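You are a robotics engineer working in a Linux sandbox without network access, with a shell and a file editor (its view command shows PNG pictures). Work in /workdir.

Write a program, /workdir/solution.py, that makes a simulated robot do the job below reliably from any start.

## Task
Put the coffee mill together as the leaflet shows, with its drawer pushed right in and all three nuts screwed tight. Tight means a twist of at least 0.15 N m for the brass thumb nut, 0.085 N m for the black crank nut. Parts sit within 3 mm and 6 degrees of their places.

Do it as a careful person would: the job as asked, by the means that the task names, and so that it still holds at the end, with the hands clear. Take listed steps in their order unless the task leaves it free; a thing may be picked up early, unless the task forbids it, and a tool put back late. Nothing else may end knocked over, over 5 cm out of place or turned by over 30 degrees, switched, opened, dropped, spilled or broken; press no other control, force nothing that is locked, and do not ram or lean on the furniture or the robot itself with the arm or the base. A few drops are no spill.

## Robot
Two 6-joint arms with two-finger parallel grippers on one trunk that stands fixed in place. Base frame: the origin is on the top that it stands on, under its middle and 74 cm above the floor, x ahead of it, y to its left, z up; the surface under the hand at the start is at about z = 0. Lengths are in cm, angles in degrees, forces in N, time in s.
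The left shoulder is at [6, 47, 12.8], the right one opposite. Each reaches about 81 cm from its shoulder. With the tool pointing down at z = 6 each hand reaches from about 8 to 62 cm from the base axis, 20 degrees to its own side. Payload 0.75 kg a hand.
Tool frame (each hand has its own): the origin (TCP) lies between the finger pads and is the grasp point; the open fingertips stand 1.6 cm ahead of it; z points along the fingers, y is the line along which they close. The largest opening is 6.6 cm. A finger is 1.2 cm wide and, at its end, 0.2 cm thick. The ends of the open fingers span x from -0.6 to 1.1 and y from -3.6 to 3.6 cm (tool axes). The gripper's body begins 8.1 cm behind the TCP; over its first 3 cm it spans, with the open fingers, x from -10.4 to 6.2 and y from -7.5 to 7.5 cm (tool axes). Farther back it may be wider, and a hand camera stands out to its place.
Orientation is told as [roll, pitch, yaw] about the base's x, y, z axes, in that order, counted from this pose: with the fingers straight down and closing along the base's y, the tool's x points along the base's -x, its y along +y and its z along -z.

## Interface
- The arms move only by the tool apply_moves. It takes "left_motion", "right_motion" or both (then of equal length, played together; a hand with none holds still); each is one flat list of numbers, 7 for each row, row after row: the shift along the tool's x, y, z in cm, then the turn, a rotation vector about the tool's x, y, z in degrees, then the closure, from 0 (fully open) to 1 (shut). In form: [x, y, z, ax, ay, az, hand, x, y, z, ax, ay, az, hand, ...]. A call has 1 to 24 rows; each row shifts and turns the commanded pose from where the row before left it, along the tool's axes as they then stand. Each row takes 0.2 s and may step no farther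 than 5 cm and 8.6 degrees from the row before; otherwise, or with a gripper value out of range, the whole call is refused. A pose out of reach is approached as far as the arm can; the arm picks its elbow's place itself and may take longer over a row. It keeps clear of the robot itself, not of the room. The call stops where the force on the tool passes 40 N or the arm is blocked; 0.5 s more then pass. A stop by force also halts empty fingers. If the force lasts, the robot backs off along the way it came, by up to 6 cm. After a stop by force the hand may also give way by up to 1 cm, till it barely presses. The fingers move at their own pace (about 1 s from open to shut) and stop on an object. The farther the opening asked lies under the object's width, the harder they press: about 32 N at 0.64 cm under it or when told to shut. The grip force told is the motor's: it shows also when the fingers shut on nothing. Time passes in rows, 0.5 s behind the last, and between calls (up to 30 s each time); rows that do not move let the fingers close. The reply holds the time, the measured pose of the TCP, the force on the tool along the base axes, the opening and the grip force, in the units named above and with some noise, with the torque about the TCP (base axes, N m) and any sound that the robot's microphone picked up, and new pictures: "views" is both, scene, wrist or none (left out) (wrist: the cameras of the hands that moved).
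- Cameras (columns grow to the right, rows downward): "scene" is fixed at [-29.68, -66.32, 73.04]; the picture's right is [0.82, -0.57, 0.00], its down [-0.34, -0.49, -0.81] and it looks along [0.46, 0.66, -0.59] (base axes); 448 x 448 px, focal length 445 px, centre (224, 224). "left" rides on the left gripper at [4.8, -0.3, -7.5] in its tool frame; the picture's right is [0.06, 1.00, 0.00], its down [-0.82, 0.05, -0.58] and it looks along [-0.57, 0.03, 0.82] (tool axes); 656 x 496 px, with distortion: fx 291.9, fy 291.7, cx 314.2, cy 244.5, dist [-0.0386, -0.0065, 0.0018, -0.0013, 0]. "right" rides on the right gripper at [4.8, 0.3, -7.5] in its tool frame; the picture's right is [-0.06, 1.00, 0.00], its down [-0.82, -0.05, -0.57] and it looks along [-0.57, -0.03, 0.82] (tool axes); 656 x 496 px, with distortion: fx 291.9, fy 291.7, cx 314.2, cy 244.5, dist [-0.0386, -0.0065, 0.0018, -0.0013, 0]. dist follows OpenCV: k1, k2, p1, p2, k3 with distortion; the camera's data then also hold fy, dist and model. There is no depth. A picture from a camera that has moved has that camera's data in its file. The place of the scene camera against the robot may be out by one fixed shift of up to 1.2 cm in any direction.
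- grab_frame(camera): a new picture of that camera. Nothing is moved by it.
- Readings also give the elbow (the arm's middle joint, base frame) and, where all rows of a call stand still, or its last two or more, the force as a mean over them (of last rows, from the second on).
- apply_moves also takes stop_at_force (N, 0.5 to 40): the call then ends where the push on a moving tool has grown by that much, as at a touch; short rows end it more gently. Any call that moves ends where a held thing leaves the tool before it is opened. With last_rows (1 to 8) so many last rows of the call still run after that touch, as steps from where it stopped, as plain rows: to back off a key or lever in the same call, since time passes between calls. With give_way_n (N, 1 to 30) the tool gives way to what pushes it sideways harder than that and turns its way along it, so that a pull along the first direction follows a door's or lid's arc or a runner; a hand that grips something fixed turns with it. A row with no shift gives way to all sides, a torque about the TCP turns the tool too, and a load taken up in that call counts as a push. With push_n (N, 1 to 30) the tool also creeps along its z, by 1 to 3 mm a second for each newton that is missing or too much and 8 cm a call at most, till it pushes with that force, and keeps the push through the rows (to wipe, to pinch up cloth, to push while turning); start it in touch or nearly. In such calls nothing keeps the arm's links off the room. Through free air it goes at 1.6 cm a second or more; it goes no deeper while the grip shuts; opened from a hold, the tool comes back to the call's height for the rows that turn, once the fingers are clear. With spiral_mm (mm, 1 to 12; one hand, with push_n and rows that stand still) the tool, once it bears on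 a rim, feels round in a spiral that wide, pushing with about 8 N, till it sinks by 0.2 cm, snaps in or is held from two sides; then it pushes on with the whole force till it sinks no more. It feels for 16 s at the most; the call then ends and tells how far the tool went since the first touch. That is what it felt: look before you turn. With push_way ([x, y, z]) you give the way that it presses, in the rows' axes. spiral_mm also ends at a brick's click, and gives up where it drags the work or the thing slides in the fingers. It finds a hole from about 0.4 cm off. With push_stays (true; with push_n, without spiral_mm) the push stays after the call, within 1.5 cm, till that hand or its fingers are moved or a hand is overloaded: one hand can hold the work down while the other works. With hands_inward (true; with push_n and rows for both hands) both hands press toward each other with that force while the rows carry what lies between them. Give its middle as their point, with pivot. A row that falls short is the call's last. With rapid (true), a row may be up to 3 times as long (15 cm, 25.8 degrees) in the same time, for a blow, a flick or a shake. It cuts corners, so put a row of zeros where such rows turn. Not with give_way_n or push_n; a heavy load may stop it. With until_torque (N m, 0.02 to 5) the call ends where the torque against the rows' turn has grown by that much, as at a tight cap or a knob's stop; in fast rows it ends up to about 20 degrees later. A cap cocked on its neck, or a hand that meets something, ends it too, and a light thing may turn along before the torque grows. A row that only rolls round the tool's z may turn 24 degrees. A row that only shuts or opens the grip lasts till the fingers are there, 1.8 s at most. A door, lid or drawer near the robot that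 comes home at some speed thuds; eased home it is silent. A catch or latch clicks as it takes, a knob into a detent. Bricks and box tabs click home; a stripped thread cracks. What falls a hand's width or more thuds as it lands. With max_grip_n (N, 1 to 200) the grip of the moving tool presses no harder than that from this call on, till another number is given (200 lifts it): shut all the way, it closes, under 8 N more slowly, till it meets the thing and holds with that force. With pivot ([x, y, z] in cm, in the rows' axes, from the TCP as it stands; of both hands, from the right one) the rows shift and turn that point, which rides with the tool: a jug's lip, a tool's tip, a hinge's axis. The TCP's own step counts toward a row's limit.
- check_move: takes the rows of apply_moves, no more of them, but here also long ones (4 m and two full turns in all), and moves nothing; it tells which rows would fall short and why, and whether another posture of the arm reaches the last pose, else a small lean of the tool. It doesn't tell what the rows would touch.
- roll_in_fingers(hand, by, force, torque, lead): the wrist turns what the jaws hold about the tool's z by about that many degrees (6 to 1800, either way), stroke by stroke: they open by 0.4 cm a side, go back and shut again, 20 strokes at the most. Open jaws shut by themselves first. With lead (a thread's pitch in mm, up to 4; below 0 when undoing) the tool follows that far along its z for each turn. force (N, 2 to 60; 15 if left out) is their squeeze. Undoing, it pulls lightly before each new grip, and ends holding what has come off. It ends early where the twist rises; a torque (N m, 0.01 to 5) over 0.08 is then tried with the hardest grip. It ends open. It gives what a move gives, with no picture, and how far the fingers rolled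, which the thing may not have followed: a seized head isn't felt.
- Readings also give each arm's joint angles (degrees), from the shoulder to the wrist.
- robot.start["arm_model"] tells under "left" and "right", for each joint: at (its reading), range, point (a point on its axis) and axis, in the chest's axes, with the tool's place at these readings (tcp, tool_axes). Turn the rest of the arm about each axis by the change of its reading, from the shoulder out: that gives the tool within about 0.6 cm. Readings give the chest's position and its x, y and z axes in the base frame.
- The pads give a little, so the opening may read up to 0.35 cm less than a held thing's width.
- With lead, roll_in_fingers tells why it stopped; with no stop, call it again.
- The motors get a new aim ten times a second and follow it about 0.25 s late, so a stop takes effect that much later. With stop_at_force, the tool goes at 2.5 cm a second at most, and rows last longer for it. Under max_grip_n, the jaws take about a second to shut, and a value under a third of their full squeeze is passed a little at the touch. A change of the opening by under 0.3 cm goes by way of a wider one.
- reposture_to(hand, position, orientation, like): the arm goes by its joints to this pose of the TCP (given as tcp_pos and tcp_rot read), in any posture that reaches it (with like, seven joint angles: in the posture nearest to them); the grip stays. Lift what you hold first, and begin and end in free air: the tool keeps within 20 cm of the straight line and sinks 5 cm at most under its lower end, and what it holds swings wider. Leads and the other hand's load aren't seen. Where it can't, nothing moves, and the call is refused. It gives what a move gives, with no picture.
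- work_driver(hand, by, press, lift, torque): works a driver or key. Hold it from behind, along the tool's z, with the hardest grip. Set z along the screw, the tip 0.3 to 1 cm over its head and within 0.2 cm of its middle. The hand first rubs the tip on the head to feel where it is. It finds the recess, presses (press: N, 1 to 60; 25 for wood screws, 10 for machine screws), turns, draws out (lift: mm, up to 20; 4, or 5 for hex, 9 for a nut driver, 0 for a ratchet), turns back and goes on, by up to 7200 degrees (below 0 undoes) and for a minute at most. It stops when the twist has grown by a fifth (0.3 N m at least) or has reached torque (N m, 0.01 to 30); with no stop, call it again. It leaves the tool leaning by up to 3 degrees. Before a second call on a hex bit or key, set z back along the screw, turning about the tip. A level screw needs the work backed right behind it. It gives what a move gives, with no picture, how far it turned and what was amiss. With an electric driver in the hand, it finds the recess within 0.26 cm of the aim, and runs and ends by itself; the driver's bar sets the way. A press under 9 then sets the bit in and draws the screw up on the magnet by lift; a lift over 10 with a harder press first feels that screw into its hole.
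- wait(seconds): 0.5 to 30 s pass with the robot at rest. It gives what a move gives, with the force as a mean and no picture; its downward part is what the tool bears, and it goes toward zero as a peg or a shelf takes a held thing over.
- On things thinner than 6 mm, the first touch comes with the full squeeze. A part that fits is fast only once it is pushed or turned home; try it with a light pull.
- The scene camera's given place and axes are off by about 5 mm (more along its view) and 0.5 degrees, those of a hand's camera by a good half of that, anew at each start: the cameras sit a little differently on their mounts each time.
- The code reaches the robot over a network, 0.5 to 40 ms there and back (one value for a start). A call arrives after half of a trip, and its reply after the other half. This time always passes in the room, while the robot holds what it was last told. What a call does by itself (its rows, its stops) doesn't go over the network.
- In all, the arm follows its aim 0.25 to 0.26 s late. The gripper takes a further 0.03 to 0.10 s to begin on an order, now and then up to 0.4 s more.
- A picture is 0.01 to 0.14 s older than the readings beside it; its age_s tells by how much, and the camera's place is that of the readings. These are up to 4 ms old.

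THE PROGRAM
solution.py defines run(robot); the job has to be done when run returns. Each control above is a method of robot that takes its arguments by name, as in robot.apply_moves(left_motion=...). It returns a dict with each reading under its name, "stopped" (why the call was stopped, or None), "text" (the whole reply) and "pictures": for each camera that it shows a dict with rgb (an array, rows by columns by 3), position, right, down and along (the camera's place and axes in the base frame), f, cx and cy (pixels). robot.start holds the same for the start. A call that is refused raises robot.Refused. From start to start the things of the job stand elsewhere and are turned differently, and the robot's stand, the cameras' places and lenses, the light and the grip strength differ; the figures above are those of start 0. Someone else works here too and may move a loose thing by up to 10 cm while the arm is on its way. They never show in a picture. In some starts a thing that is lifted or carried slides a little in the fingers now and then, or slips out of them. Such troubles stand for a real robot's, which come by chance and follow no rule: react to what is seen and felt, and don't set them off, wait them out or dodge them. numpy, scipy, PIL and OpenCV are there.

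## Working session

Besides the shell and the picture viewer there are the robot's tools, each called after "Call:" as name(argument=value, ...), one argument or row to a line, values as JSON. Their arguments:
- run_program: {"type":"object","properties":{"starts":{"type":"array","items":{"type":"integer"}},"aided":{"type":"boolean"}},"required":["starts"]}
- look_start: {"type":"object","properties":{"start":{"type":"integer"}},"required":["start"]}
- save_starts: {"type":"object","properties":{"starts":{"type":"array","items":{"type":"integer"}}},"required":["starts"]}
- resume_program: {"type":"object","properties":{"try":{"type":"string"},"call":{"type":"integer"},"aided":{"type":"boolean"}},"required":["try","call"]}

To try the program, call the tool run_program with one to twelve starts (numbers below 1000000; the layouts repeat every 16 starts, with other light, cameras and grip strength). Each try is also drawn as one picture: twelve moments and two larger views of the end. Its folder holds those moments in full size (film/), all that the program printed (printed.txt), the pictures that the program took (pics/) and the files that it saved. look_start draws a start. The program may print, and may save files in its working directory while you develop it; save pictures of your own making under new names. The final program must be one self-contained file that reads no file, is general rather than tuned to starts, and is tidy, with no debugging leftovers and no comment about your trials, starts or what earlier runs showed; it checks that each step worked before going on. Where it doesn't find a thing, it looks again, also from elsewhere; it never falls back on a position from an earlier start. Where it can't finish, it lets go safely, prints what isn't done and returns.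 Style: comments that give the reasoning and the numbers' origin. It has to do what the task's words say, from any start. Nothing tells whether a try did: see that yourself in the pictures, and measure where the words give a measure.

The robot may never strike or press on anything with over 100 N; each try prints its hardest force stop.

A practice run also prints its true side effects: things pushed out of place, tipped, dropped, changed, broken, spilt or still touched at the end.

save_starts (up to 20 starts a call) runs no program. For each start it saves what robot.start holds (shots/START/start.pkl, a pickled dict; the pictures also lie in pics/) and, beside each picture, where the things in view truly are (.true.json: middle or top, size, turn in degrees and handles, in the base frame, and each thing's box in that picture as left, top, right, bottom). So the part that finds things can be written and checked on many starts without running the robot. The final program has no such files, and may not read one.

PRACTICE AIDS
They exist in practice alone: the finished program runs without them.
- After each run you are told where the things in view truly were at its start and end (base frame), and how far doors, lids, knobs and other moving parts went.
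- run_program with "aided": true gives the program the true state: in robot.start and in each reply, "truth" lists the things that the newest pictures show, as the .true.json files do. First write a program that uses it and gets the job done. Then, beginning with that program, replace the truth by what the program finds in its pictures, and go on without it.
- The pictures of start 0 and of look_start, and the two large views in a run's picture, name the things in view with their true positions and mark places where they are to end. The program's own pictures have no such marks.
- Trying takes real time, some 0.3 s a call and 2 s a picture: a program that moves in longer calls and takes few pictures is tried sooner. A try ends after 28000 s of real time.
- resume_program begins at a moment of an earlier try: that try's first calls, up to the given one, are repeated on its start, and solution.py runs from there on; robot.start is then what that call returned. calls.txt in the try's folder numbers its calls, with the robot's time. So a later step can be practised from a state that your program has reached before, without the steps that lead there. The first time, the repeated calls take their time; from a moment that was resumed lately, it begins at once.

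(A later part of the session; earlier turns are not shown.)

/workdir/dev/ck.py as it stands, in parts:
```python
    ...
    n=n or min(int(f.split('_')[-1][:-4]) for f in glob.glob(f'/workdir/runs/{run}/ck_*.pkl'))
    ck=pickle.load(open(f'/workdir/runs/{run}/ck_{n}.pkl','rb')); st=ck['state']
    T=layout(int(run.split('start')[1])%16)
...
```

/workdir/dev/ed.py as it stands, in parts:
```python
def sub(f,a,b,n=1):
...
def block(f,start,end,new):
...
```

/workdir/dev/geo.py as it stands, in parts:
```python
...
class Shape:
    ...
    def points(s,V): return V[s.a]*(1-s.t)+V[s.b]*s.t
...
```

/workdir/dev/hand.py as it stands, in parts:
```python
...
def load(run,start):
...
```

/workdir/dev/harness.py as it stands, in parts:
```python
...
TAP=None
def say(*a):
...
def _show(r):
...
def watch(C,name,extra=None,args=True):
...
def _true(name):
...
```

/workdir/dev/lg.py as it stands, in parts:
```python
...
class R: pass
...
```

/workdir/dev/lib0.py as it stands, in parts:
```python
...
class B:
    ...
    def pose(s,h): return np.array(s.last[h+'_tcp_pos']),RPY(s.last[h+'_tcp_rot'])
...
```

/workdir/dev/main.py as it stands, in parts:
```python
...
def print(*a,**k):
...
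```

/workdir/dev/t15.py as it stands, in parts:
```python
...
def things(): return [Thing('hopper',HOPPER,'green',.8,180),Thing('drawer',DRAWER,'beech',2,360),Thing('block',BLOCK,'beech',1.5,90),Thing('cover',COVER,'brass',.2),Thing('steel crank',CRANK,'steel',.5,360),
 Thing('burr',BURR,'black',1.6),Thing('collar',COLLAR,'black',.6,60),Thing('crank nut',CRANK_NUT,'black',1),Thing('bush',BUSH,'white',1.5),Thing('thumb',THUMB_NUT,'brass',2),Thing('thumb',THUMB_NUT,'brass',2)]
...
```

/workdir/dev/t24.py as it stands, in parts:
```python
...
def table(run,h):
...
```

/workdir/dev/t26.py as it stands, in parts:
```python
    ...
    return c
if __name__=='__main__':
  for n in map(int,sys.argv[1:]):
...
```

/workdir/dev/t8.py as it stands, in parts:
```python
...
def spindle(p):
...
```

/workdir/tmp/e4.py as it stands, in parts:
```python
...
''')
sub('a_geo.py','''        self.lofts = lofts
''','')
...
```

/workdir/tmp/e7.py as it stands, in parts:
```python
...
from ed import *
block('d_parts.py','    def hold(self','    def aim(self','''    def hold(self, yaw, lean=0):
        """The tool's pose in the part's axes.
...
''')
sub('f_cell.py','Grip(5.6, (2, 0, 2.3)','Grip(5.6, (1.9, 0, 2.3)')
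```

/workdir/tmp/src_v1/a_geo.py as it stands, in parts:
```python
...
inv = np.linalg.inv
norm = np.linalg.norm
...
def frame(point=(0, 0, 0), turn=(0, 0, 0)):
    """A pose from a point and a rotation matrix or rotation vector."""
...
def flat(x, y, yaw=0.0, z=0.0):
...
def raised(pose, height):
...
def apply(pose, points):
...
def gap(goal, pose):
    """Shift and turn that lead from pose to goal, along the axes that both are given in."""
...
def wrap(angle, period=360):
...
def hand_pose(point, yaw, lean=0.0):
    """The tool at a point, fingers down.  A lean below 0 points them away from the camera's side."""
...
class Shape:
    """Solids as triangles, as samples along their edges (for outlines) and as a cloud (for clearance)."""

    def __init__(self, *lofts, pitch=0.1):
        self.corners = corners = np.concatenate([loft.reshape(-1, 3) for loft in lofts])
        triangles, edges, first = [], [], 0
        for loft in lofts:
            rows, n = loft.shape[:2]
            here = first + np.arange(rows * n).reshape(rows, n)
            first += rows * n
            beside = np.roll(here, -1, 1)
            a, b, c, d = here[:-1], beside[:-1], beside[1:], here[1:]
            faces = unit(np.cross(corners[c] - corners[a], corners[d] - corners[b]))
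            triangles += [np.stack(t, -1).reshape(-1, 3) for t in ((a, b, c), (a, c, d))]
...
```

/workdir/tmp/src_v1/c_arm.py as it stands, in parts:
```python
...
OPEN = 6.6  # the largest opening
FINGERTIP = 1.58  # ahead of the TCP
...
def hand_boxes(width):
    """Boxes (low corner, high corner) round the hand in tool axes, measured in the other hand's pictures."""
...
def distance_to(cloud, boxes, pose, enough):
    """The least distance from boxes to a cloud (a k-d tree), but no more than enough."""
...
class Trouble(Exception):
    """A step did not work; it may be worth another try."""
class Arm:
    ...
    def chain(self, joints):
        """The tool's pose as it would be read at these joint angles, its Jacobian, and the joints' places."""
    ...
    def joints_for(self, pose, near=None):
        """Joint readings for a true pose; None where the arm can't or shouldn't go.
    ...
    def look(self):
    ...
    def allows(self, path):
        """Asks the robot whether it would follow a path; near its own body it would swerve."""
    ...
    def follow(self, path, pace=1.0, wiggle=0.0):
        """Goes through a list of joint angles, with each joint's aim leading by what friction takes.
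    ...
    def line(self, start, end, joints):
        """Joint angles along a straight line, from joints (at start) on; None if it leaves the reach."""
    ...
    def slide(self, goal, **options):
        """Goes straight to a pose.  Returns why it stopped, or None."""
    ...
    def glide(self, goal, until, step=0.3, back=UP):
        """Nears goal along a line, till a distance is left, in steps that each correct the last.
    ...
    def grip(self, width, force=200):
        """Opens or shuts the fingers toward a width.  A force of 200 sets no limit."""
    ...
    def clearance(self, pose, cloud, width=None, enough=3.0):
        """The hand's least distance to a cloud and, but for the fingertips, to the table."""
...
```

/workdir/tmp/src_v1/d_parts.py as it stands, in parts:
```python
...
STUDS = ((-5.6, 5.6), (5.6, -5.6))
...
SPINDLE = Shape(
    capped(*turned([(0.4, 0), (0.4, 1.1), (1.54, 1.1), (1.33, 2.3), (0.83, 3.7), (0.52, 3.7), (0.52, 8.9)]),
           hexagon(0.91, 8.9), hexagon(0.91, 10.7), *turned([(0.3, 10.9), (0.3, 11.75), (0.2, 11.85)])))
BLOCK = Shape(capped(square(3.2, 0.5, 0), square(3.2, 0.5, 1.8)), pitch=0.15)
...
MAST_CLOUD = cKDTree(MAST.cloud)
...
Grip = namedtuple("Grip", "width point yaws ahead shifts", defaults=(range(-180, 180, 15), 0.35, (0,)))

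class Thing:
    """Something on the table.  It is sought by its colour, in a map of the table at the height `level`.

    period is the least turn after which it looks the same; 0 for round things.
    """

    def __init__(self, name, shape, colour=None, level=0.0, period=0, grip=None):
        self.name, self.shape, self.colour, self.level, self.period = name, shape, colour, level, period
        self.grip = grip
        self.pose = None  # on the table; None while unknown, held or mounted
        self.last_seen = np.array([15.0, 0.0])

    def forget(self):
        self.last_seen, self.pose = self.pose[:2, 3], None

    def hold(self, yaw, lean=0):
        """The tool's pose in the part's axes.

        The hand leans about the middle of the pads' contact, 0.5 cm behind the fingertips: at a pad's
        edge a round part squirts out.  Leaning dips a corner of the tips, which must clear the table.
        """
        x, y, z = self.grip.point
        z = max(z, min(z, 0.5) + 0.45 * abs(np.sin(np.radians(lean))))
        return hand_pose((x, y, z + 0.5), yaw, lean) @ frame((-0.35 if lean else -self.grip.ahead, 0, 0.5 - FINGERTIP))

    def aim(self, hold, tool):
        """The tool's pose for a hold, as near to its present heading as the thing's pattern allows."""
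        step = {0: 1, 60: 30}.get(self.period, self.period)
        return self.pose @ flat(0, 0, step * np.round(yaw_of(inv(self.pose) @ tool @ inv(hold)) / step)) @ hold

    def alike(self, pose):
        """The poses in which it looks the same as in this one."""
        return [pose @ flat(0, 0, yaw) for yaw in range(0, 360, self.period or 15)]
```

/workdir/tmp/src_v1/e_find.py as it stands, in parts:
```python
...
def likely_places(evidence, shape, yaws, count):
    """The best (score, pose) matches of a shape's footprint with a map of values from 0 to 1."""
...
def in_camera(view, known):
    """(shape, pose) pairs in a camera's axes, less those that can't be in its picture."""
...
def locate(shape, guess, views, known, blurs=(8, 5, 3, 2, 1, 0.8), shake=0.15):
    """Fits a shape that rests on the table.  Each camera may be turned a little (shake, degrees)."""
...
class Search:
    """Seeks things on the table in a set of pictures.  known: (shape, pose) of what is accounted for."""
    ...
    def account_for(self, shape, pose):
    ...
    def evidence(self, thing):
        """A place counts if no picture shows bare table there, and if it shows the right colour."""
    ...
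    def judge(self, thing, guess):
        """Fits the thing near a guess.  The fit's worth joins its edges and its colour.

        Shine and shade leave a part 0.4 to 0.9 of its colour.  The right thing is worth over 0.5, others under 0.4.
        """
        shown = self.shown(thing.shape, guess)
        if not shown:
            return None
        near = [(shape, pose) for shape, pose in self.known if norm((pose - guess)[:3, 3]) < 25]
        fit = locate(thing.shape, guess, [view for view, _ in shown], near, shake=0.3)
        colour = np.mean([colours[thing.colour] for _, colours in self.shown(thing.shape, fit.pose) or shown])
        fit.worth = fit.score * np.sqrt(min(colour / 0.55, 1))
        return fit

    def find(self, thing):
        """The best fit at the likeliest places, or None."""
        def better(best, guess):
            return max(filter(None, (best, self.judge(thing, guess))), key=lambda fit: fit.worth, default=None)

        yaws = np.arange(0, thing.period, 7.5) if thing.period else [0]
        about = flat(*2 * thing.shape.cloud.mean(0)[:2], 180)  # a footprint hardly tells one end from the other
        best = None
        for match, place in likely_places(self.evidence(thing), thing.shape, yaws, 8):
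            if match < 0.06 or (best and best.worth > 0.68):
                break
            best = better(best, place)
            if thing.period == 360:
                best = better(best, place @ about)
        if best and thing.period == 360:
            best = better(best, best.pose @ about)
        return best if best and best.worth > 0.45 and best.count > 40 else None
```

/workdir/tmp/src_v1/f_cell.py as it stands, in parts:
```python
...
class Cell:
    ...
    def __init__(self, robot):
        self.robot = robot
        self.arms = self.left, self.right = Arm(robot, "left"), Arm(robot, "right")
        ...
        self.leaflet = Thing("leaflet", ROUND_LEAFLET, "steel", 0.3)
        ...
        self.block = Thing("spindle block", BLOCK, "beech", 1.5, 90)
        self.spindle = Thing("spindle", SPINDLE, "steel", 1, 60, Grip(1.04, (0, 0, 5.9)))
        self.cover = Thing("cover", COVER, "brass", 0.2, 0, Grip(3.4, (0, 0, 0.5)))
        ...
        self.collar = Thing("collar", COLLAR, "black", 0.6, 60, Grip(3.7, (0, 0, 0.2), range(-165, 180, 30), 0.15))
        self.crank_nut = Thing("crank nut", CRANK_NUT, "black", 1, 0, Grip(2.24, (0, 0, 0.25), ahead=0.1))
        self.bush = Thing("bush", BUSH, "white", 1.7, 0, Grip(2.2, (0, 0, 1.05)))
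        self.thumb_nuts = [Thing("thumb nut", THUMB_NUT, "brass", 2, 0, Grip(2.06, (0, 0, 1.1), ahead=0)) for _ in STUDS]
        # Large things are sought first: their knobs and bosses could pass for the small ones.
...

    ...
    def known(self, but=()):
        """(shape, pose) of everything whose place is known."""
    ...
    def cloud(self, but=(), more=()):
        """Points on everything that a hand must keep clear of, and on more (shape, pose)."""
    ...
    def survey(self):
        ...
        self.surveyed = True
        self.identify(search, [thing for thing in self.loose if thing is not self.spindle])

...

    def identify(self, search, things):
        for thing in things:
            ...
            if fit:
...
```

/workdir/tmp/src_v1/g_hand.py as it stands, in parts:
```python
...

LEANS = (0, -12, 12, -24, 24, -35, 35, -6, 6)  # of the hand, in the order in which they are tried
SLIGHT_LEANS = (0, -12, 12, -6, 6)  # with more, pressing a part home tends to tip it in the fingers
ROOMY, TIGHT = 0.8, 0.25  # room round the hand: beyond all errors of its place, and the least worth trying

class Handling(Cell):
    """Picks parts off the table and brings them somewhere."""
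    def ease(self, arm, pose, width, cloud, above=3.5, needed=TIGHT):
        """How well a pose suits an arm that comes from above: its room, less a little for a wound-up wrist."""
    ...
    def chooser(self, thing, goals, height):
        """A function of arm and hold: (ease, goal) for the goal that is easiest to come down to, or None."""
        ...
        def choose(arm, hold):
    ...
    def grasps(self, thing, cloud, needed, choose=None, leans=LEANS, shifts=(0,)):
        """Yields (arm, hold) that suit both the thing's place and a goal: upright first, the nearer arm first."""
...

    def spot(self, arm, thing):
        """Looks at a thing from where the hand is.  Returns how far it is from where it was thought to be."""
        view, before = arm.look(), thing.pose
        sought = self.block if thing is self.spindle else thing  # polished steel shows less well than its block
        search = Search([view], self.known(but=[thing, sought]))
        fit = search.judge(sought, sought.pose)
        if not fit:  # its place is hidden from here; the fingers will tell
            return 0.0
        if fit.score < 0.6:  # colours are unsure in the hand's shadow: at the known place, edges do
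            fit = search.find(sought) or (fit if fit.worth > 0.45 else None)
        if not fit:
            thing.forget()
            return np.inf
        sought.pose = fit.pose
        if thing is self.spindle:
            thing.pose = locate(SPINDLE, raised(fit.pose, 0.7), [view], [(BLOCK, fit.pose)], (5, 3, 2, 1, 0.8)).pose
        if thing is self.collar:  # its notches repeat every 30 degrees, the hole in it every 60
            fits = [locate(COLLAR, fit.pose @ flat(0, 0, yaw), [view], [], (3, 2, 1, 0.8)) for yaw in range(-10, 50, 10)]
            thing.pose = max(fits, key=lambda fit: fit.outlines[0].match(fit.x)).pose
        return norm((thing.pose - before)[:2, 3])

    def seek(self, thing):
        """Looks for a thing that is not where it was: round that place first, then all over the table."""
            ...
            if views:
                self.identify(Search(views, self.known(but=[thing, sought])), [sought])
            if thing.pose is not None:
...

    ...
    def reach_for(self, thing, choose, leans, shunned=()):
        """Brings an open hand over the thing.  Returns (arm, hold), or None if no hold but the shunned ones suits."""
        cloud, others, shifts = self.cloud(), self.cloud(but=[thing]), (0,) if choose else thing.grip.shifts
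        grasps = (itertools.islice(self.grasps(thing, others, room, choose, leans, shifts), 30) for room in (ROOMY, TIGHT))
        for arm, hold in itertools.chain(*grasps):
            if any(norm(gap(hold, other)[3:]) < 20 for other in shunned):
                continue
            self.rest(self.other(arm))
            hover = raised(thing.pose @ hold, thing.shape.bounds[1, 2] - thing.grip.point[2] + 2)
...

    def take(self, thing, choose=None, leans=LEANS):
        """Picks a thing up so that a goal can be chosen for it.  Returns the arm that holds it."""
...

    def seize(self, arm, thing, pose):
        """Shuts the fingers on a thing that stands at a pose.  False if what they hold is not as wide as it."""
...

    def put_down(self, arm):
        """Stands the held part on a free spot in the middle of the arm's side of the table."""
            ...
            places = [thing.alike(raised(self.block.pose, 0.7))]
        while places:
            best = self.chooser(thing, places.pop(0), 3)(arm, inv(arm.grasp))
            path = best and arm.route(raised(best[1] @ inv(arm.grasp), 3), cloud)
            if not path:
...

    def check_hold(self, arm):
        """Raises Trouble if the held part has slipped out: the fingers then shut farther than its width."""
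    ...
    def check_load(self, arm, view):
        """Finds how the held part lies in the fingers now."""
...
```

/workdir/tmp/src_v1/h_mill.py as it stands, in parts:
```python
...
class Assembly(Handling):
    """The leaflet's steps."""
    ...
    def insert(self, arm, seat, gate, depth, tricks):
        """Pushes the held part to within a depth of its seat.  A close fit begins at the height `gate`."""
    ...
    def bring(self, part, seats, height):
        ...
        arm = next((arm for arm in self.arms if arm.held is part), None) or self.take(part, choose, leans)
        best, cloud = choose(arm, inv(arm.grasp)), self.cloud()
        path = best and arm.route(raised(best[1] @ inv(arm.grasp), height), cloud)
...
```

```bash
cd /workdir; python - <<'E'
import pickle,numpy as np
np.set_printoptions(precision=2,suppress=True,linewidth=200)
L=pickle.load(open('/workdir/runs/035_start106/log.pkl','rb'))['calls']
for n,name,tag,kw,o in L:
    if n in (137,519,520,542,568,569):
        print(n,np.array(kw['right_motion']),[l for l in o['text'].splitlines() if not l.startswith(('left_','right_','chest','t:'))])
E
cat dev/e_probe2.py | head -40
```

```text
137 [-0.83 -0.28  1.67  0.69 -0.99  0.6   0.42 -0.   -0.    0.   -0.   -0.    0.    0.42] ["right hand out of reach, approached as far as the arm can: row 1 (row 1: the arm would meet the robot's body; short by 0.8 cm and 1.0 degrees)", "right joints allow a turn about the tool's z of: [40.0, -310.0]"]
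519 [-0.1  -0.15  0.24 -0.06 -0.09  0.33  0.42  0.   -0.    0.   -0.   -0.    0.    0.42] ["right joints allow a turn about the tool's z of: [10.0, 0.0]"]
520 [ 0.54  0.09  0.08 -0.12  0.66  0.19  0.42  0.   -0.    0.   -0.    0.   -0.    0.42] ["right hand out of reach, approached as far as the arm can: row 1 (row 1: the arm would meet the robot's body; short by 0.5 cm and 1.0 degrees)", "right joints allow a turn about the tool's z of: [10.0, 0.0]"]
542 [ 0.65  0.29  0.11 -0.57  0.63  0.3   0.42  0.    0.    0.   -0.    0.    0.    0.42] ["right hand out of reach, approached as far as the arm can: row 1 (row 1: the arm would meet the robot's body; short by 0.6 cm and 1.0 degrees)", "right joints allow a turn about the tool's z of: [10.0, 0.0]"]
568 [0. 0. 0. 0. 0. 0. 1.] ["right joints allow a turn about the tool's z of: [10.0, -10.0]"]
569 [ 1.53  0.17 -1.67 -0.3   1.78 -0.13  1.    0.37  0.06 -0.76 -0.09 -0.01  0.05  1.    0.34  0.07 -0.77 -0.13 -0.02  0.06  1.   -0.    0.    0.   -0.    0.   -0.    1.  ] ["right hand out of reach, approached as far as the arm can: row 1 (row 1: the arm would meet the robot's body; short by 1.9 cm and 1.0 degrees)", "right joints allow a turn about the tool's z of: [10.0, 0.0]"]

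def run(robot):
    c,label=begin(robot,Assembly); a=c.right; out=[]
    def probe(z,yaw,lean,az,cl,tag):
        d=np.array([np.cos(np.radians(az)),np.sin(np.radians(az)),0])
        poses=[hand_pose(d*r+[0,0,z],yaw,lean) for r in np.linspace(16,3,20)]
        j=a.joints_for(poses[0])
        if j is None or a.joints_for(poses[12],j) is None: return
        poses=[a.reading]+[a.chain(q)[0] for q in np.linspace(a.joints,j,6)[1:]]+poses[1:]
        rows=[gap(inv(p)@q,np.eye(4)) for p,q in zip(poses,poses[1:])]
        a.closure=cl
        try: t=robot.check_move(**a.motion(rows))['text']
        except robot.Refused as e: t='REF '+str(e)
        out.append((z,yaw,lean,az,cl,tag,t,poses))
    for tag in ('open','shut'):
        for cl in (0,.68):
            for yaw,lean in ((-75,24),(105,-24),(15,0)): probe(2.7,yaw,lean,-75,cl,tag)
        a.grip(2.1)
    for az in (-75,-35,10):
      for yaw in range(-180,180,30):
        for lean in (0,-12,12,-24,24,-35,35):
            if np.sign(lean)*np.cos(np.radians(yaw-az))>-.3: probe(2.7,yaw,lean,az,.68,'shut')
    _pk.dump(out,open('probe.pkl','wb'))
```

```bash
cd /workdir/dev; cat > t56.py <<'E'
from t26 import *
def restore(run,n):
    run=run.replace('s','_start'); ck=pickle.load(open(f'/workdir/runs/{run}/ck_{n}.pkl','rb')); r=R(); r.start=ck['start']; c=Assembly(r); c.surveyed=True
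    for a,d in zip(c.arms,ck['state'][1:3]): a.errors=d['errors']; a.joints=d['joints']
    for t,d in zip([c.case,c.leaflet,*c.loose],ck['state'][3:]): t.pose=d['pose']
    return c
if __name__=='__main__':
  c=restore('035s106',128); t=min(c.thumb_nuts,key=lambda t:norm(t.pose[:2,3])); a=c.right; cloud=c.cloud(but=[t]); print(t.pose[:3,3],a.errors)
  for lean in (12,24,30,35,45,-24,-30,-35,-45):
    out=[]
    for yaw in range(-180,180,15):
        p=t.pose@t.hold(yaw,lean); j=a.joints_for(p)
        if j is None: continue
        r=a.clearance(p,cloud,3.66); B=hand_boxes(3.66); m=[distance_to(MAST_CLOUD,B[k:k+1],a.chain(j)[0],3) for k in range(len(B))]
        if min(r,*m)>-.3: out.append('%d: %.2f %.2f(b%d) j%s'%(yaw,r,min(m),np.argmin(m),j[3:].round()))
    print(lean,*out,sep='\n   ')
E
python t56.py
```

```text
[ 1.4  -7.27 -0.  ] [-1.51 -0.16  0.23  4.14  2.27 -3.24  0.01 -0.06 -0.02]
12
   -105: 0.19 -0.24(b10) j[ -11.   38. -150.]
   -75: 0.29 -0.15(b10) j[ -0.  37. 168.]
   -60: 0.17 -0.25(b10) j[  5.  39. 148.]
24
   -120: 0.11 -0.27(b4) j[ -35.   30. -109.]
   -105: 0.83 0.14(b4) j[ -27.   23. -133.]
   -90: 1.33 0.68(b4) j[ -10.   19. -166.]
   -75: 1.51 0.55(b0) j[ 10.  20. 157.]
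   -60: 0.96 0.36(b0) j[ 23.  26. 128.]
   -45: 0.30 -0.01(b2) j[ 28.  34. 108.]
30
   -120: 0.27 0.00(b4) j[-50.  27. -94.]
   -105: 0.83 0.44(b4) j[ -45.   17. -114.]
   -60: 0.94 0.53(b0) j[ 40.  22. 110.]
   -45: 0.43 0.23(b0) j[41. 32. 94.]
35
   -135: -0.17 -0.26(b5) j[-58.  38. -70.]
   -120: 0.36 0.10(b4) j[-64.  27. -78.]
   -105: 0.85 0.82(b4) j[-69.  15. -90.]
   -60: 0.94 0.74(b0) j[59. 20. 91.]
   -45: 0.41 0.35(b0) j[53. 32. 81.]
45
   -135: 0.03 -0.22(b4) j[-74.  43. -51.]
   -120: 0.47 0.42(b4) j[-90.  31. -50.]
   -60: 0.67 1.06(b0) j[95. 25. 53.]
   -45: 0.38 0.64(b0) j[74. 36. 57.]
-24
   75: 0.36 -0.09(b2) j[-26.  24.  45.]
   90: 0.22 -0.16(b11) j[-10.  20.  14.]
   105: 0.40 0.03(b11) j[  9.  22. -21.]
   120: 0.46 -0.03(b11) j[ 22.  27. -50.]
-30
   75: 0.49 0.29(b2) j[-43.  18.  62.]
   105: 1.21 0.43(b6) j[ 23.  14. -35.]
   120: 0.66 0.23(b6) j[ 38.  22. -67.]
   135: 0.07 -0.17(b6) j[ 40.  32. -84.]
-35
   60: -0.11 -0.01(b2) j[-62.  27.  99.]
   75: 0.64 0.67(b0) j[-65.  15.  85.]
   120: 0.84 0.55(b6) j[ 56.  20. -86.]
   135: 0.24 -0.06(b6) j[ 52.  32. -97.]
-45
   60: 0.16 0.33(b0) j[-89.  31. 128.]
   120: 0.89 1.00(b4) j[  92.   24. -124.]
   135: 0.31 0.48(b6) j[  73.   36. -121.]
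```

```bash
cd /workdir/dev; cat > t57.py <<'E'
from t56 import *
c=restore('035s106',128); a=c.right; a.errors*=0
for but in ([*c.loose],[]):
  cloud=c.cloud(but=but)
  for x,y in ((4,-14),(10,-20),(18,-20),(26,-20),(10,-30),(18,-30),(26,-34),(22,-36),(30,-10),(20,-40),(28,-42)):
    row=[]
    for yaw in range(0,360,15):
        e=[c.ease(a,hand_pose((x,y,1.02),yaw+t,l)@frame((-.35,0,.5-FINGERTIP)),3.7,cloud) for t,l in ((0,45),(180,-45))]
        row.append('.HCB'[(e[0] is not None)+2*(e[1] is not None)])
    print((x,y),''.join(row),sep='\t')
  print()
E
python t57.py
```

```text
(4, -14)	BC.........BBBBBB....BBB
(10, -20)	BBBBC..CCCBBBBBB....BBBB
(18, -20)	CCCB..CCCBBBBBB....BBCCC
(26, -20)	......CCCBBBBB..........
(10, -30)	BBBBHHHHBBBB...........B
(18, -30)	CC..HHBBBBBBC.......BCCC
(26, -34)	.......BBBBBC....B......
(22, -36)	.....BBBBBB........BC...
(30, -10)	........................
(20, -40)	....HBBB............BC..
(28, -42)	..........B.............

(4, -14)	BC............B.......BB
(10, -20)	....C....CHHBBH.....CC..
(18, -20)	CCCB..CCCB....C....BBCCC
(26, -20)	......CCCC..............
(10, -30)	...CHH..................
(18, -30)	CC....CBHHBCC.......BC..
(26, -34)	.......BCC.CC....B......
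(22, -36)	.....BBBCCC........BC...
(30, -10)	........................
(20, -40)	.....CBC............BC..
(28, -42)	..........B.............
```

```bash
cd /workdir; grep -n "say(" src/*.py | cut -c1-170; cat > tmp/e1.py <<'E'
import sys; sys.path.insert(0,'/workdir/dev')
from ed import *
sub('a_geo.py','''    def __init__(self, *lofts, pitch=0.1):
        self.corners''','''    def __init__(self, *lofts, pitch=0.1):
        self.lofts = lofts
        self.corners''')
block('d_parts.py','class Thing:','    def hold(self',
'''class Thing:
    """Something on the table.  It is sought by its colour, in a map of the table at the height `level`.

    period is the least turn after which it looks the same; 0 for round things.
    tilts are those in which a slender part can come to rest after a fall: on its side, and on its head.
    """

    def __init__(self, name, shape, colour=None, level=0.0, period=0, grip=None, tilts=()):
        self.name, self.colour = name, colour
        self.rests = [(shape, level, period, grip, np.eye(4))]
        for tilt in tilts:  # the pads' middle goes where it does on the upright part, but 1 cm or more from its foot
            axes = frame(turn=(0, tilt, 0)) @ frame((0, 0, -max(grip.point[2] + 0.5, 1)))
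            axes = raised(axes, -apply(axes, shape.corners)[:, 2].min())
            low_grip = Grip(grip.width, (0, 0, 0.2), (0, 180) if tilt < 180 else grip.yaws)
            self.rests.append((Shape(*(apply(axes, loft) for loft in shape.lofts)), 1, 360 * (tilt < 180), low_grip, axes))
        self.lie(0)
        self.pose = None  # on the table; None while unknown, held or mounted
        self.last_seen, self.astray = np.array([15.0, 0.0]), False

    def lie(self, toppled):
        """From now on, describes the thing as it rests when it has toppled by so many quarter turns."""
        self.toppled = toppled
        self.shape, self.level, self.period, self.grip, self.axes = self.rests[toppled]

    def righted(self, grasp):
        """A toppled thing's pose in tool axes, restated for the next more upright rest, with the hand above it."""
        back = inv(self.rests[self.toppled - 1][-1])
        return min((grasp @ self.axes @ flat(0, 0, spin) @ back for spin in range(0, 360, 3)), key=lambda pose: pose[2, 2])

    def lose(self, near):
        """The thing is not where it should be.  It is somewhere near a pose, and may have toppled."""
        self.last_seen, self.pose, self.astray = near[:2, 3], None, True

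''')
E
python tmp/e1.py; grep -n "forget\|last_seen" src/*.py
```

```text
src/h_mill.py:118:                say("SUNK", height, off, *_true(arm.held.name))
src/h_mill.py:307:            say("ENTER", drawer[:3, 3], rotvec(drawer), *_true("drawer"), *_true("case"))
src/h_mill.py:339:            say("GAP", left, *_true("drawer"), *_true("case"))
src/h_mill.py:364:        say("FORK", arm.joints, gap(arm.tool, fork), *_true("crank"))
src/h_mill.py:368:        say("FORKED", width, *_true("crank"), *_true("case"))
src/h_mill.py:398:            say("  TWIST", arm.wound, twists[-1], *_true(self._nut), *_true("spindle"), *_true("crank"), _txt(arm.reply))
src/h_mill.py:415:                say("DRIFT", off, height, arm.width)
src/h_mill.py:423:            say("STROKE", (arm.tool - goal)[:3, 3], height, arm.width, arm.wound, arm.torque, arm.force.round(), _txt(arm.reply), *_true(nut.name), *_tr
src/h_mill.py:440:        say("UNWEDGED", arm.torque, *_true("spindle"), *_true("collar"), *_true("crank"), *_true("crank nut"))
src/h_mill.py:444:        say("SETTLED", *_true("spindle"), *_true("collar"), *_true("crank"), *_true("crank nut"))
src/d_parts.py:84:        self.last_seen, self.astray = np.array([15.0, 0.0]), False
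src/d_parts.py:98:        self.last_seen, self.pose, self.astray = near[:2, 3], None, True
src/g_hand.py:57:            thing.forget()
src/g_hand.py:70:        near = sorted(self.arms, key=lambda arm: norm(arm.hinges[0, :2] - thing.last_seen))
src/g_hand.py:71:        target = (*thing.last_seen, 0)
src/g_hand.py:72:        heading = bearing(near[0].hinges[0], thing.last_seen)
src/g_hand.py:122:                thing.forget()
src/g_hand.py:138:                thing.forget()
src/g_hand.py:183:            arm.held, thing.last_seen = None, arm.tool[:2, 3]
```

```bash
cd /workdir; cat > tmp/e2.py <<'E'
import sys; sys.path.insert(0,'/workdir/dev')
from ed import *
sub('e_find.py','''        fit.worth = fit.score * np.sqrt(min(colour / 0.55, 1))
''','''        fit.worth, fit.toppled = fit.score * np.sqrt(min(colour / 0.55, 1)), thing.toppled
''')
block('e_find.py','    def find(self, thing):',None,
'''    def fits(self, thing):
        """Fits of the thing at the likeliest places, till one is good."""
        yaws = np.arange(0, thing.period, 7.5) if thing.period else [0]
        # A footprint hardly tells one end from the other, nor which way a small part on its side points.
        middle, step = flat(*thing.shape.cloud.mean(0)[:2]), 30 if thing.toppled else 180
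        turns = [middle @ flat(0, 0, turn) @ inv(middle) for turn in range(0, thing.period or 1, step)]
        fits = []
        for match, place in likely_places(self.evidence(thing), thing.shape, yaws, 8):
            if match < 0.06 or any(fit.worth > 0.68 for fit in fits):
                break
            fits += filter(None, [self.judge(thing, place @ turn) for turn in turns])
        if fits:
            best = max(fits, key=lambda fit: fit.worth)
            fits += filter(None, [self.judge(thing, best.pose @ turn) for turn in turns[1:]])
        return fits

    def find(self, thing, *rivals):
        """The best fit, or None.  What has gone astray is tried in each of its rests, and left in the best."""
        fits = list(rivals)
        for toppled in range(len(thing.rests) if thing.astray else 1):
            thing.lie(toppled)
            fits += self.fits(thing)
        best = max((fit for fit in fits if fit.worth > 0.45 and fit.count > 40), key=lambda fit: fit.worth, default=None)
        thing.lie(best.toppled if best else 0)
        return best


''')
sub('f_cell.py','''"steel", 1, 60, Grip(1.04, (0, 0, 5.9)))''','''"steel", 1, 60, Grip(1.04, (0, 0, 5.9)), [97])''')
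sub('f_cell.py','''Grip(2.24, (0, 0, 0.25), ahead=0.1))''','''Grip(2.24, (0, 0, 0.25), ahead=0.1), [90])''')
sub('f_cell.py','''Grip(2.2, (0, 0, 1.05)))''','''Grip(2.2, (0, 0, 1.05)), [90, 180])''')
sub('f_cell.py','''Grip(2.06, (0, 0, 1.1), ahead=0)) for _ in STUDS]''','''Grip(2.06, (0, 0, 1.1), ahead=0), [90, 180])
                           for _ in STUDS]''')
sub('f_cell.py','''        self.identify(search, [thing for thing in self.loose if thing is not self.spindle])''','''        self.identify(search, self.loose)''')
block('f_cell.py','    def identify(self',None,
'''    def spindle_in_block(self, views):
        """Polished steel shows poorly, so the spindle is sought where its block is.  Returns its fit, or None."""
        if self.block.pose is None:
            return None
        block = [(BLOCK, self.block.pose)]
        fits = [locate(SPINDLE, raised(self.block.pose, 0.7), [view], block, (5, 3, 2, 1, 0.8))
                for view in views if in_camera(view, block)]
        self.spindle.lie(0)
        return max((fit for fit in fits if fit.score > 0.4 or not self.spindle.astray),
                   key=lambda fit: fit.score, default=None)

    def identify(self, search, things):
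        for thing in things:
            fit = thing is self.spindle and self.spindle_in_block(search.views) or search.find(thing)
            thing.pose = fit.pose if fit else None
            if fit:
                search.account_for(thing.shape, thing.pose)


''')
sub('g_hand.py','''LEANS = (0, -12, 12, -24, 24, -35, 35, -6, 6)''','''LEANS = (0, -12, 12, -24, 24, -35, 35, -6, 6, -45, 45)''')
sub('g_hand.py','''ROOMY, TIGHT =''','''TURNING_LEANS = (45, -45)  # taken with the one and put down with the other, a part makes a quarter turn
ROOMY, TIGHT =''')
block('g_hand.py','    def spot(self','        if thing is self.collar:',
'''    def spot(self, arm, thing):
        """Looks at a thing from where the hand is.  Returns how far it is from where it was thought to be."""
        view, before, toppled = arm.look(), thing.pose, thing.toppled
        sought = self.block if thing is self.spindle and not toppled else thing
        search = Search([view], self.known(but=[thing, sought]))
        fit = search.judge(sought, sought.pose)
        if not fit:  # its place is hidden from here; the fingers will tell
            return 0.0
        if fit.score >= 0.6:  # colours are unsure in the hand's shadow: at the known place, edges do
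            fit.worth = fit.score
        if fit.score < 0.6 or sought.astray:
            fit = search.find(sought, fit)
        sought.pose = fit and fit.pose
        if sought is not thing:
            fit = self.spindle_in_block([view])
        if not fit:
            thing.lose(before)
            return np.inf
        thing.pose = fit.pose
''')
sub('g_hand.py','''        return norm((thing.pose - before)[:2, 3])
''','''        if thing.toppled != toppled or (thing.period > 60 and abs(wrap(gap(thing.pose, before)[5], thing.period)) > 20):
            return np.inf  # it needs another hold
        return norm((thing.pose - before)[:2, 3])
''')
sub('g_hand.py','''        sought = self.block if thing is self.spindle else thing
        near =''','''        sought = [self.block, thing] if thing is self.spindle and self.block.pose is None else [thing]
        near =''')
sub('g_hand.py','''Search(views, self.known(but=[thing, sought])), [sought])''','''Search(views, self.known(but=sought)), sought)''')
sub('g_hand.py','''        grasps = (itertools.islice(self.grasps(thing, others, room, choose, leans, shifts), 30) for room in (ROOMY, TIGHT))
        for arm, hold in itertools.chain(*grasps):
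            if any(norm(gap(hold, other)[3:]) < 20 for other in shunned):
''','''        grasps = (itertools.islice(self.grasps(thing, others, room, choose, leans, shifts), 30)
                  for room in (ROOMY, (ROOMY + TIGHT) / 2, TIGHT))
        for arm, hold in itertools.chain(*grasps):
            if any(np.allclose(hold, other) for other in shunned):
''')
block('g_hand.py','    def take(self','    def seize(self',
'''    def pick(self, arm, thing, hold):
        """Brings a hand that is over a thing down to it by sight, and lifts it.  False if that does not work."""
        height = (arm.tool - thing.pose @ hold)[2, 3]
        if self.spot(arm, thing) > 1:
            return False
        goal = thing.aim(hold, arm.tool)
        arm.slide(raised(goal, height))
        arm.closure = max(0.0, 1 - (thing.grip.width + 1.8) / OPEN)
        if arm.glide(goal, 1.1, 1.5) and self.spot(arm, thing) < 0.6 and arm.glide(thing.aim(hold, arm.tool), 0):
            if self.seize(arm, thing, thing.pose):
                thing.pose = None
                arm.slide(raised(arm.tool, 2.5), pace=0.3)
                self.check_load(arm, arm.look())
                return True
            arm.grip(max(arm.width, thing.grip.width) + 1.4)
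            thing.lose(thing.pose)
        arm.slide(raised(arm.tool, height), pace=0.4)
        return False

    def take(self, thing, choose=None, leans=LEANS):
        """Picks a thing up anyhow, or else upright and so that a goal can be chosen.  Returns the arm that holds it."""
        def can_turn(arm, hold):
            return (0,) if thing.turns_with(hold) else None

        failed = []
        for _ in range(9):
            if thing.pose is None:
                self.seek(thing)
            turning = choose and thing.toppled
            wanted = (can_turn, TURNING_LEANS) if turning else (choose, leans)
            reached = failed and self.reach_for(thing, *wanted, failed) or self.reach_for(thing, *wanted)
            if not reached and choose:  # it lies awkwardly: take it anyhow and put it somewhere handier
                self.put_down(self.take(thing))
                continue
            if not reached:  # perhaps it is not where it seemed to be
                thing.lose(thing.pose)
                break
            arm, hold = reached
            if not self.pick(arm, thing, hold):
                failed.append(hold)
                continue
            if turning:
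                arm.grasp = thing.righted(arm.grasp)
                thing.lie(thing.toppled - 1)
            if not turning or thing is self.spindle:  # it can't stand by itself, and goes in with a leaning hand too
                return arm
            self.put_down(arm)
        raise Trouble(f"the {thing.name} could not be picked up")

''')
sub('d_parts.py','''    def lose(self''','''    def turns_with(self, hold):
        """Whether a hold leaves the hand above a toppled thing, within 60 degrees, once that is righted."""
        return self.righted(inv(hold))[2, 2] < -0.5

    def lose(self''')
sub('g_hand.py','''[:12]]]
''','''[:30]]]
''')
sub('g_hand.py','''        while places:
            best = self.chooser(thing, places.pop(0), 3)(arm, inv(arm.grasp))
''','''        holds = [thing.hold(yaw, lean) for yaw in thing.grip.yaws for lean in TURNING_LEANS]
        holds = [hold for hold in holds if thing.toppled and thing.turns_with(hold)]
        while places:
            goals = [goal for goal in places.pop(0) if not holds  # what has toppled must lie so that it can be turned
                     or any(self.ease(arm, goal @ hold, thing.grip.width + 1.6, cloud) is not None for hold in holds)]
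            best = self.chooser(thing, goals, 3)(arm, inv(arm.grasp))
''')
E
python tmp/e2.py; tail -c 300 src/g_hand.py | cat -A | tail -4; grep -n "forget" src/*.py; awk 'length>125{print FILENAME": "FNR": "length}' src/*.py
```

```text
        """Opens the fingers by some play and lifts them off the part."""$
        arm.grip(arm.width + play)$
        arm.held = None$
        arm.slide(raised(arm.tool, rise), pace=0.4)$
src/g_hand.py: 183: 126
src/g_hand.py: 233: 127
src/h_mill.py: 236: 126
src/h_mill.py: 423: 182
```

```bash
cd /workdir; cat > tmp/e3.py <<'E'
import sys; sys.path.insert(0,'/workdir/dev')
from ed import *
sub('g_hand.py','''            if any(np.allclose(hold, other) for other in shunned):
''','''            if any(norm(gap(thing.pose @ hold, tool) / [1, 1, 1, 8, 8, 8]) < 1 for tool in shunned):
''')
sub('g_hand.py','''            arm, hold = reached
            if not self.pick(arm, thing, hold):
                failed.append(hold)
                continue
''','''            arm, hold = reached
            tool = thing.pose @ hold
            if not self.pick(arm, thing, hold):
                failed.append(tool)
                continue
''')
sub('g_hand.py','''Returns (arm, hold), or None if no hold but the shunned ones suits."""''','''Returns (arm, hold), or None if only shunned tool poses would suit."""''')
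sub('h_mill.py','''        best, cloud = choose(arm, inv(arm.grasp)), self.cloud()''','''        best, cloud = not part.toppled and choose(arm, inv(arm.grasp)), self.cloud()''')
open('/workdir/src/g_hand.py','a').write('\n\n')
E
python tmp/e3.py; cat > dev/e10.py <<'E'

_take=Handling.take
def _drop(s,thing,choose=None,leans=LEANS):
    arm=_take(s,thing,choose,leans)
    if choose and not hasattr(thing,'dropped') and thing.name in CFG.get('drop',()):
        thing.dropped=1; rng=np.random.default_rng(TAP.n)
        T=raised(arm.tool,rng.uniform(1,7))
        for _ in range(30):
            G=frame((*rng.uniform(0,1,1)*(np.array([19,0])-T[:2,3])*(.35 if thing is s.spindle else .12),0))@T@frame(turn=(0,rng.choice([-1,1])*rng.uniform(*CFG.get('lean',(15,35))),0))
            p=arm.line(arm.tool,G,arm.joints)
            if p and arm.room(p,s.cloud())>.5 and arm.allows(p): arm.follow(p); break
        arm.grip(OPEN); s.robot.wait(seconds=2); arm.look(); say('DROPPED',thing.name,_show(arm.tool),*_true(thing.name)); arm.slide(raised(arm.tool,5)); arm.grip(0); s.check_hold(arm)
    return arm
Handling.take=_drop
CFG=_js.load(open('/workdir/tmp/dev.json'))
watch(Handling,'pick',lambda s,r,a,t,h:(t.toppled,*_true(t.name)),args=False)
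_pd=Assembly.put_down
def _pd2(s,a):
    t=a.held; _pd(s,a); a.look(); say('PUT',t.name,t.toppled,_show(t.pose),*_true(t.name))
Assembly.put_down=_pd2
_find=Search.find
def _find2(s,t,*r):
    f=_find(s,t,*r)
    if t.astray: say('FIND',t.name,t.toppled,f and '%.2f/%.2f'%(f.worth,f.score))
    return f
Search.find=_find2
if CFG.get('only'):
    _steps=Assembly.steps
    def steps(s):
        S=dict(_steps(s)); ok=lambda a,h:(0,)
        return [(n,S[n]) for n in ('survey','finding all parts')]+[(t.name,lambda t=t:s.put_down(s.take(t,ok,SLIGHT_LEANS))) for t in (s.crank_nut,s.bush,s.thumb_nuts[1])]+[('spindle',S['spindle'])]
    Assembly.steps=steps
    _persist=Assembly.persist
    def persist(s,step): _persist(s,step); return True
    Assembly.persist=persist
E
sh dev/mk.sh '{"cap":1000,"only":1,"drop":["thumb nut","bush","crank nut","spindle"]}' '' dev/e10.py; cd dev; timeout 500 python t38.py 10 4 2>&1 | tail
```

```text
built

 10 2: case [  1.   2. -20.] drawer:l15 case [-1. -4. 20.] spindle:l12 thumb nut:r12 crank nut:r12 cpu 7
 4 2: case [1. 1. 0.] thumb nut:r12 PUT thumb nut [ 16. -24.] 90 case [  0.   1. -20.] drawer:l15 case [-1. -4. 20.] cpu 9
 4 -3: case [4. 2. 0.] thumb nut:r6 PUT thumb nut [ 16. -24.] 0 case [  1.   2. -24.] drawer:l15 case [-5. -2. 24.] crank:r12 cpu 12
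```

```bash
cd /workdir/dev; cat t51.py par.sh
```

```text
from lg import *
import time
for n in map(int,sys.argv[1:]):
    L=Sv(n); c=L.cell; t0=time.process_time()
    s=Search(L.V,c.known())
    place=likely_places(s.evidence(c.leaflet),LEAFLET,range(-12,13,2),1)[0][1]
    fit = locate(LEAFLET, place, [view for view in L.V if in_camera(view, [(LEAFLET, place)])], s.known,(12, 8, 5, 3, 2, 1.2), 0.5)
    s.account_for(ROUND_LEAFLET,fit.pose)
    c.identify(s,[t for t in c.loose if t is not c.spindle]); out=[]
    for t in c.loose:
        if t.pose is None: out.append(t.name+' NONE'); continue
        q=min(L.truths(t),key=lambda q:norm((q-t.pose)[:2,3])); d=norm((q-t.pose)[:2,3]); y=wrap(yaw_of(q)-yaw_of(t.pose),t.period or 1)
        if d>1.7 or (t.period>60 and abs(y)>6): out.append('%s %.1f %.0f'%(t.name,d,y))
    print(n,'cpu %.0f'%(time.process_time()-t0),*out,flush=True)
#!/bin/sh
# usage: par.sh script  -> runs it over all surveys on two cores
export OMP_NUM_THREADS=1 OPENBLAS_NUM_THREADS=1
L=$(ls /workdir/tmp/sv | sed 's/.pkl//' | sort -n)
python $1 $(echo "$L" | awk 'NR%2') > /workdir/tmp/pa.txt 2>&1 &
python $1 $(echo "$L" | awk 'NR%2==0') > /workdir/tmp/pb.txt 2>&1; wait; sort -n /workdir/tmp/pa.txt /workdir/tmp/pb.txt
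```

```bash
cd /workdir/dev; sed -i 's/c.identify(s,\[t for t in c.loose if t is not c.spindle\]); out=\[\]/c.identify(s,c.loose); out=["sp %.2f"%c.spindle_in_block(L.V).score]/' t51.py; (sh par.sh t51.py > ../tmp/t51.txt 2>&1 &)
```

```text
(no output)
```

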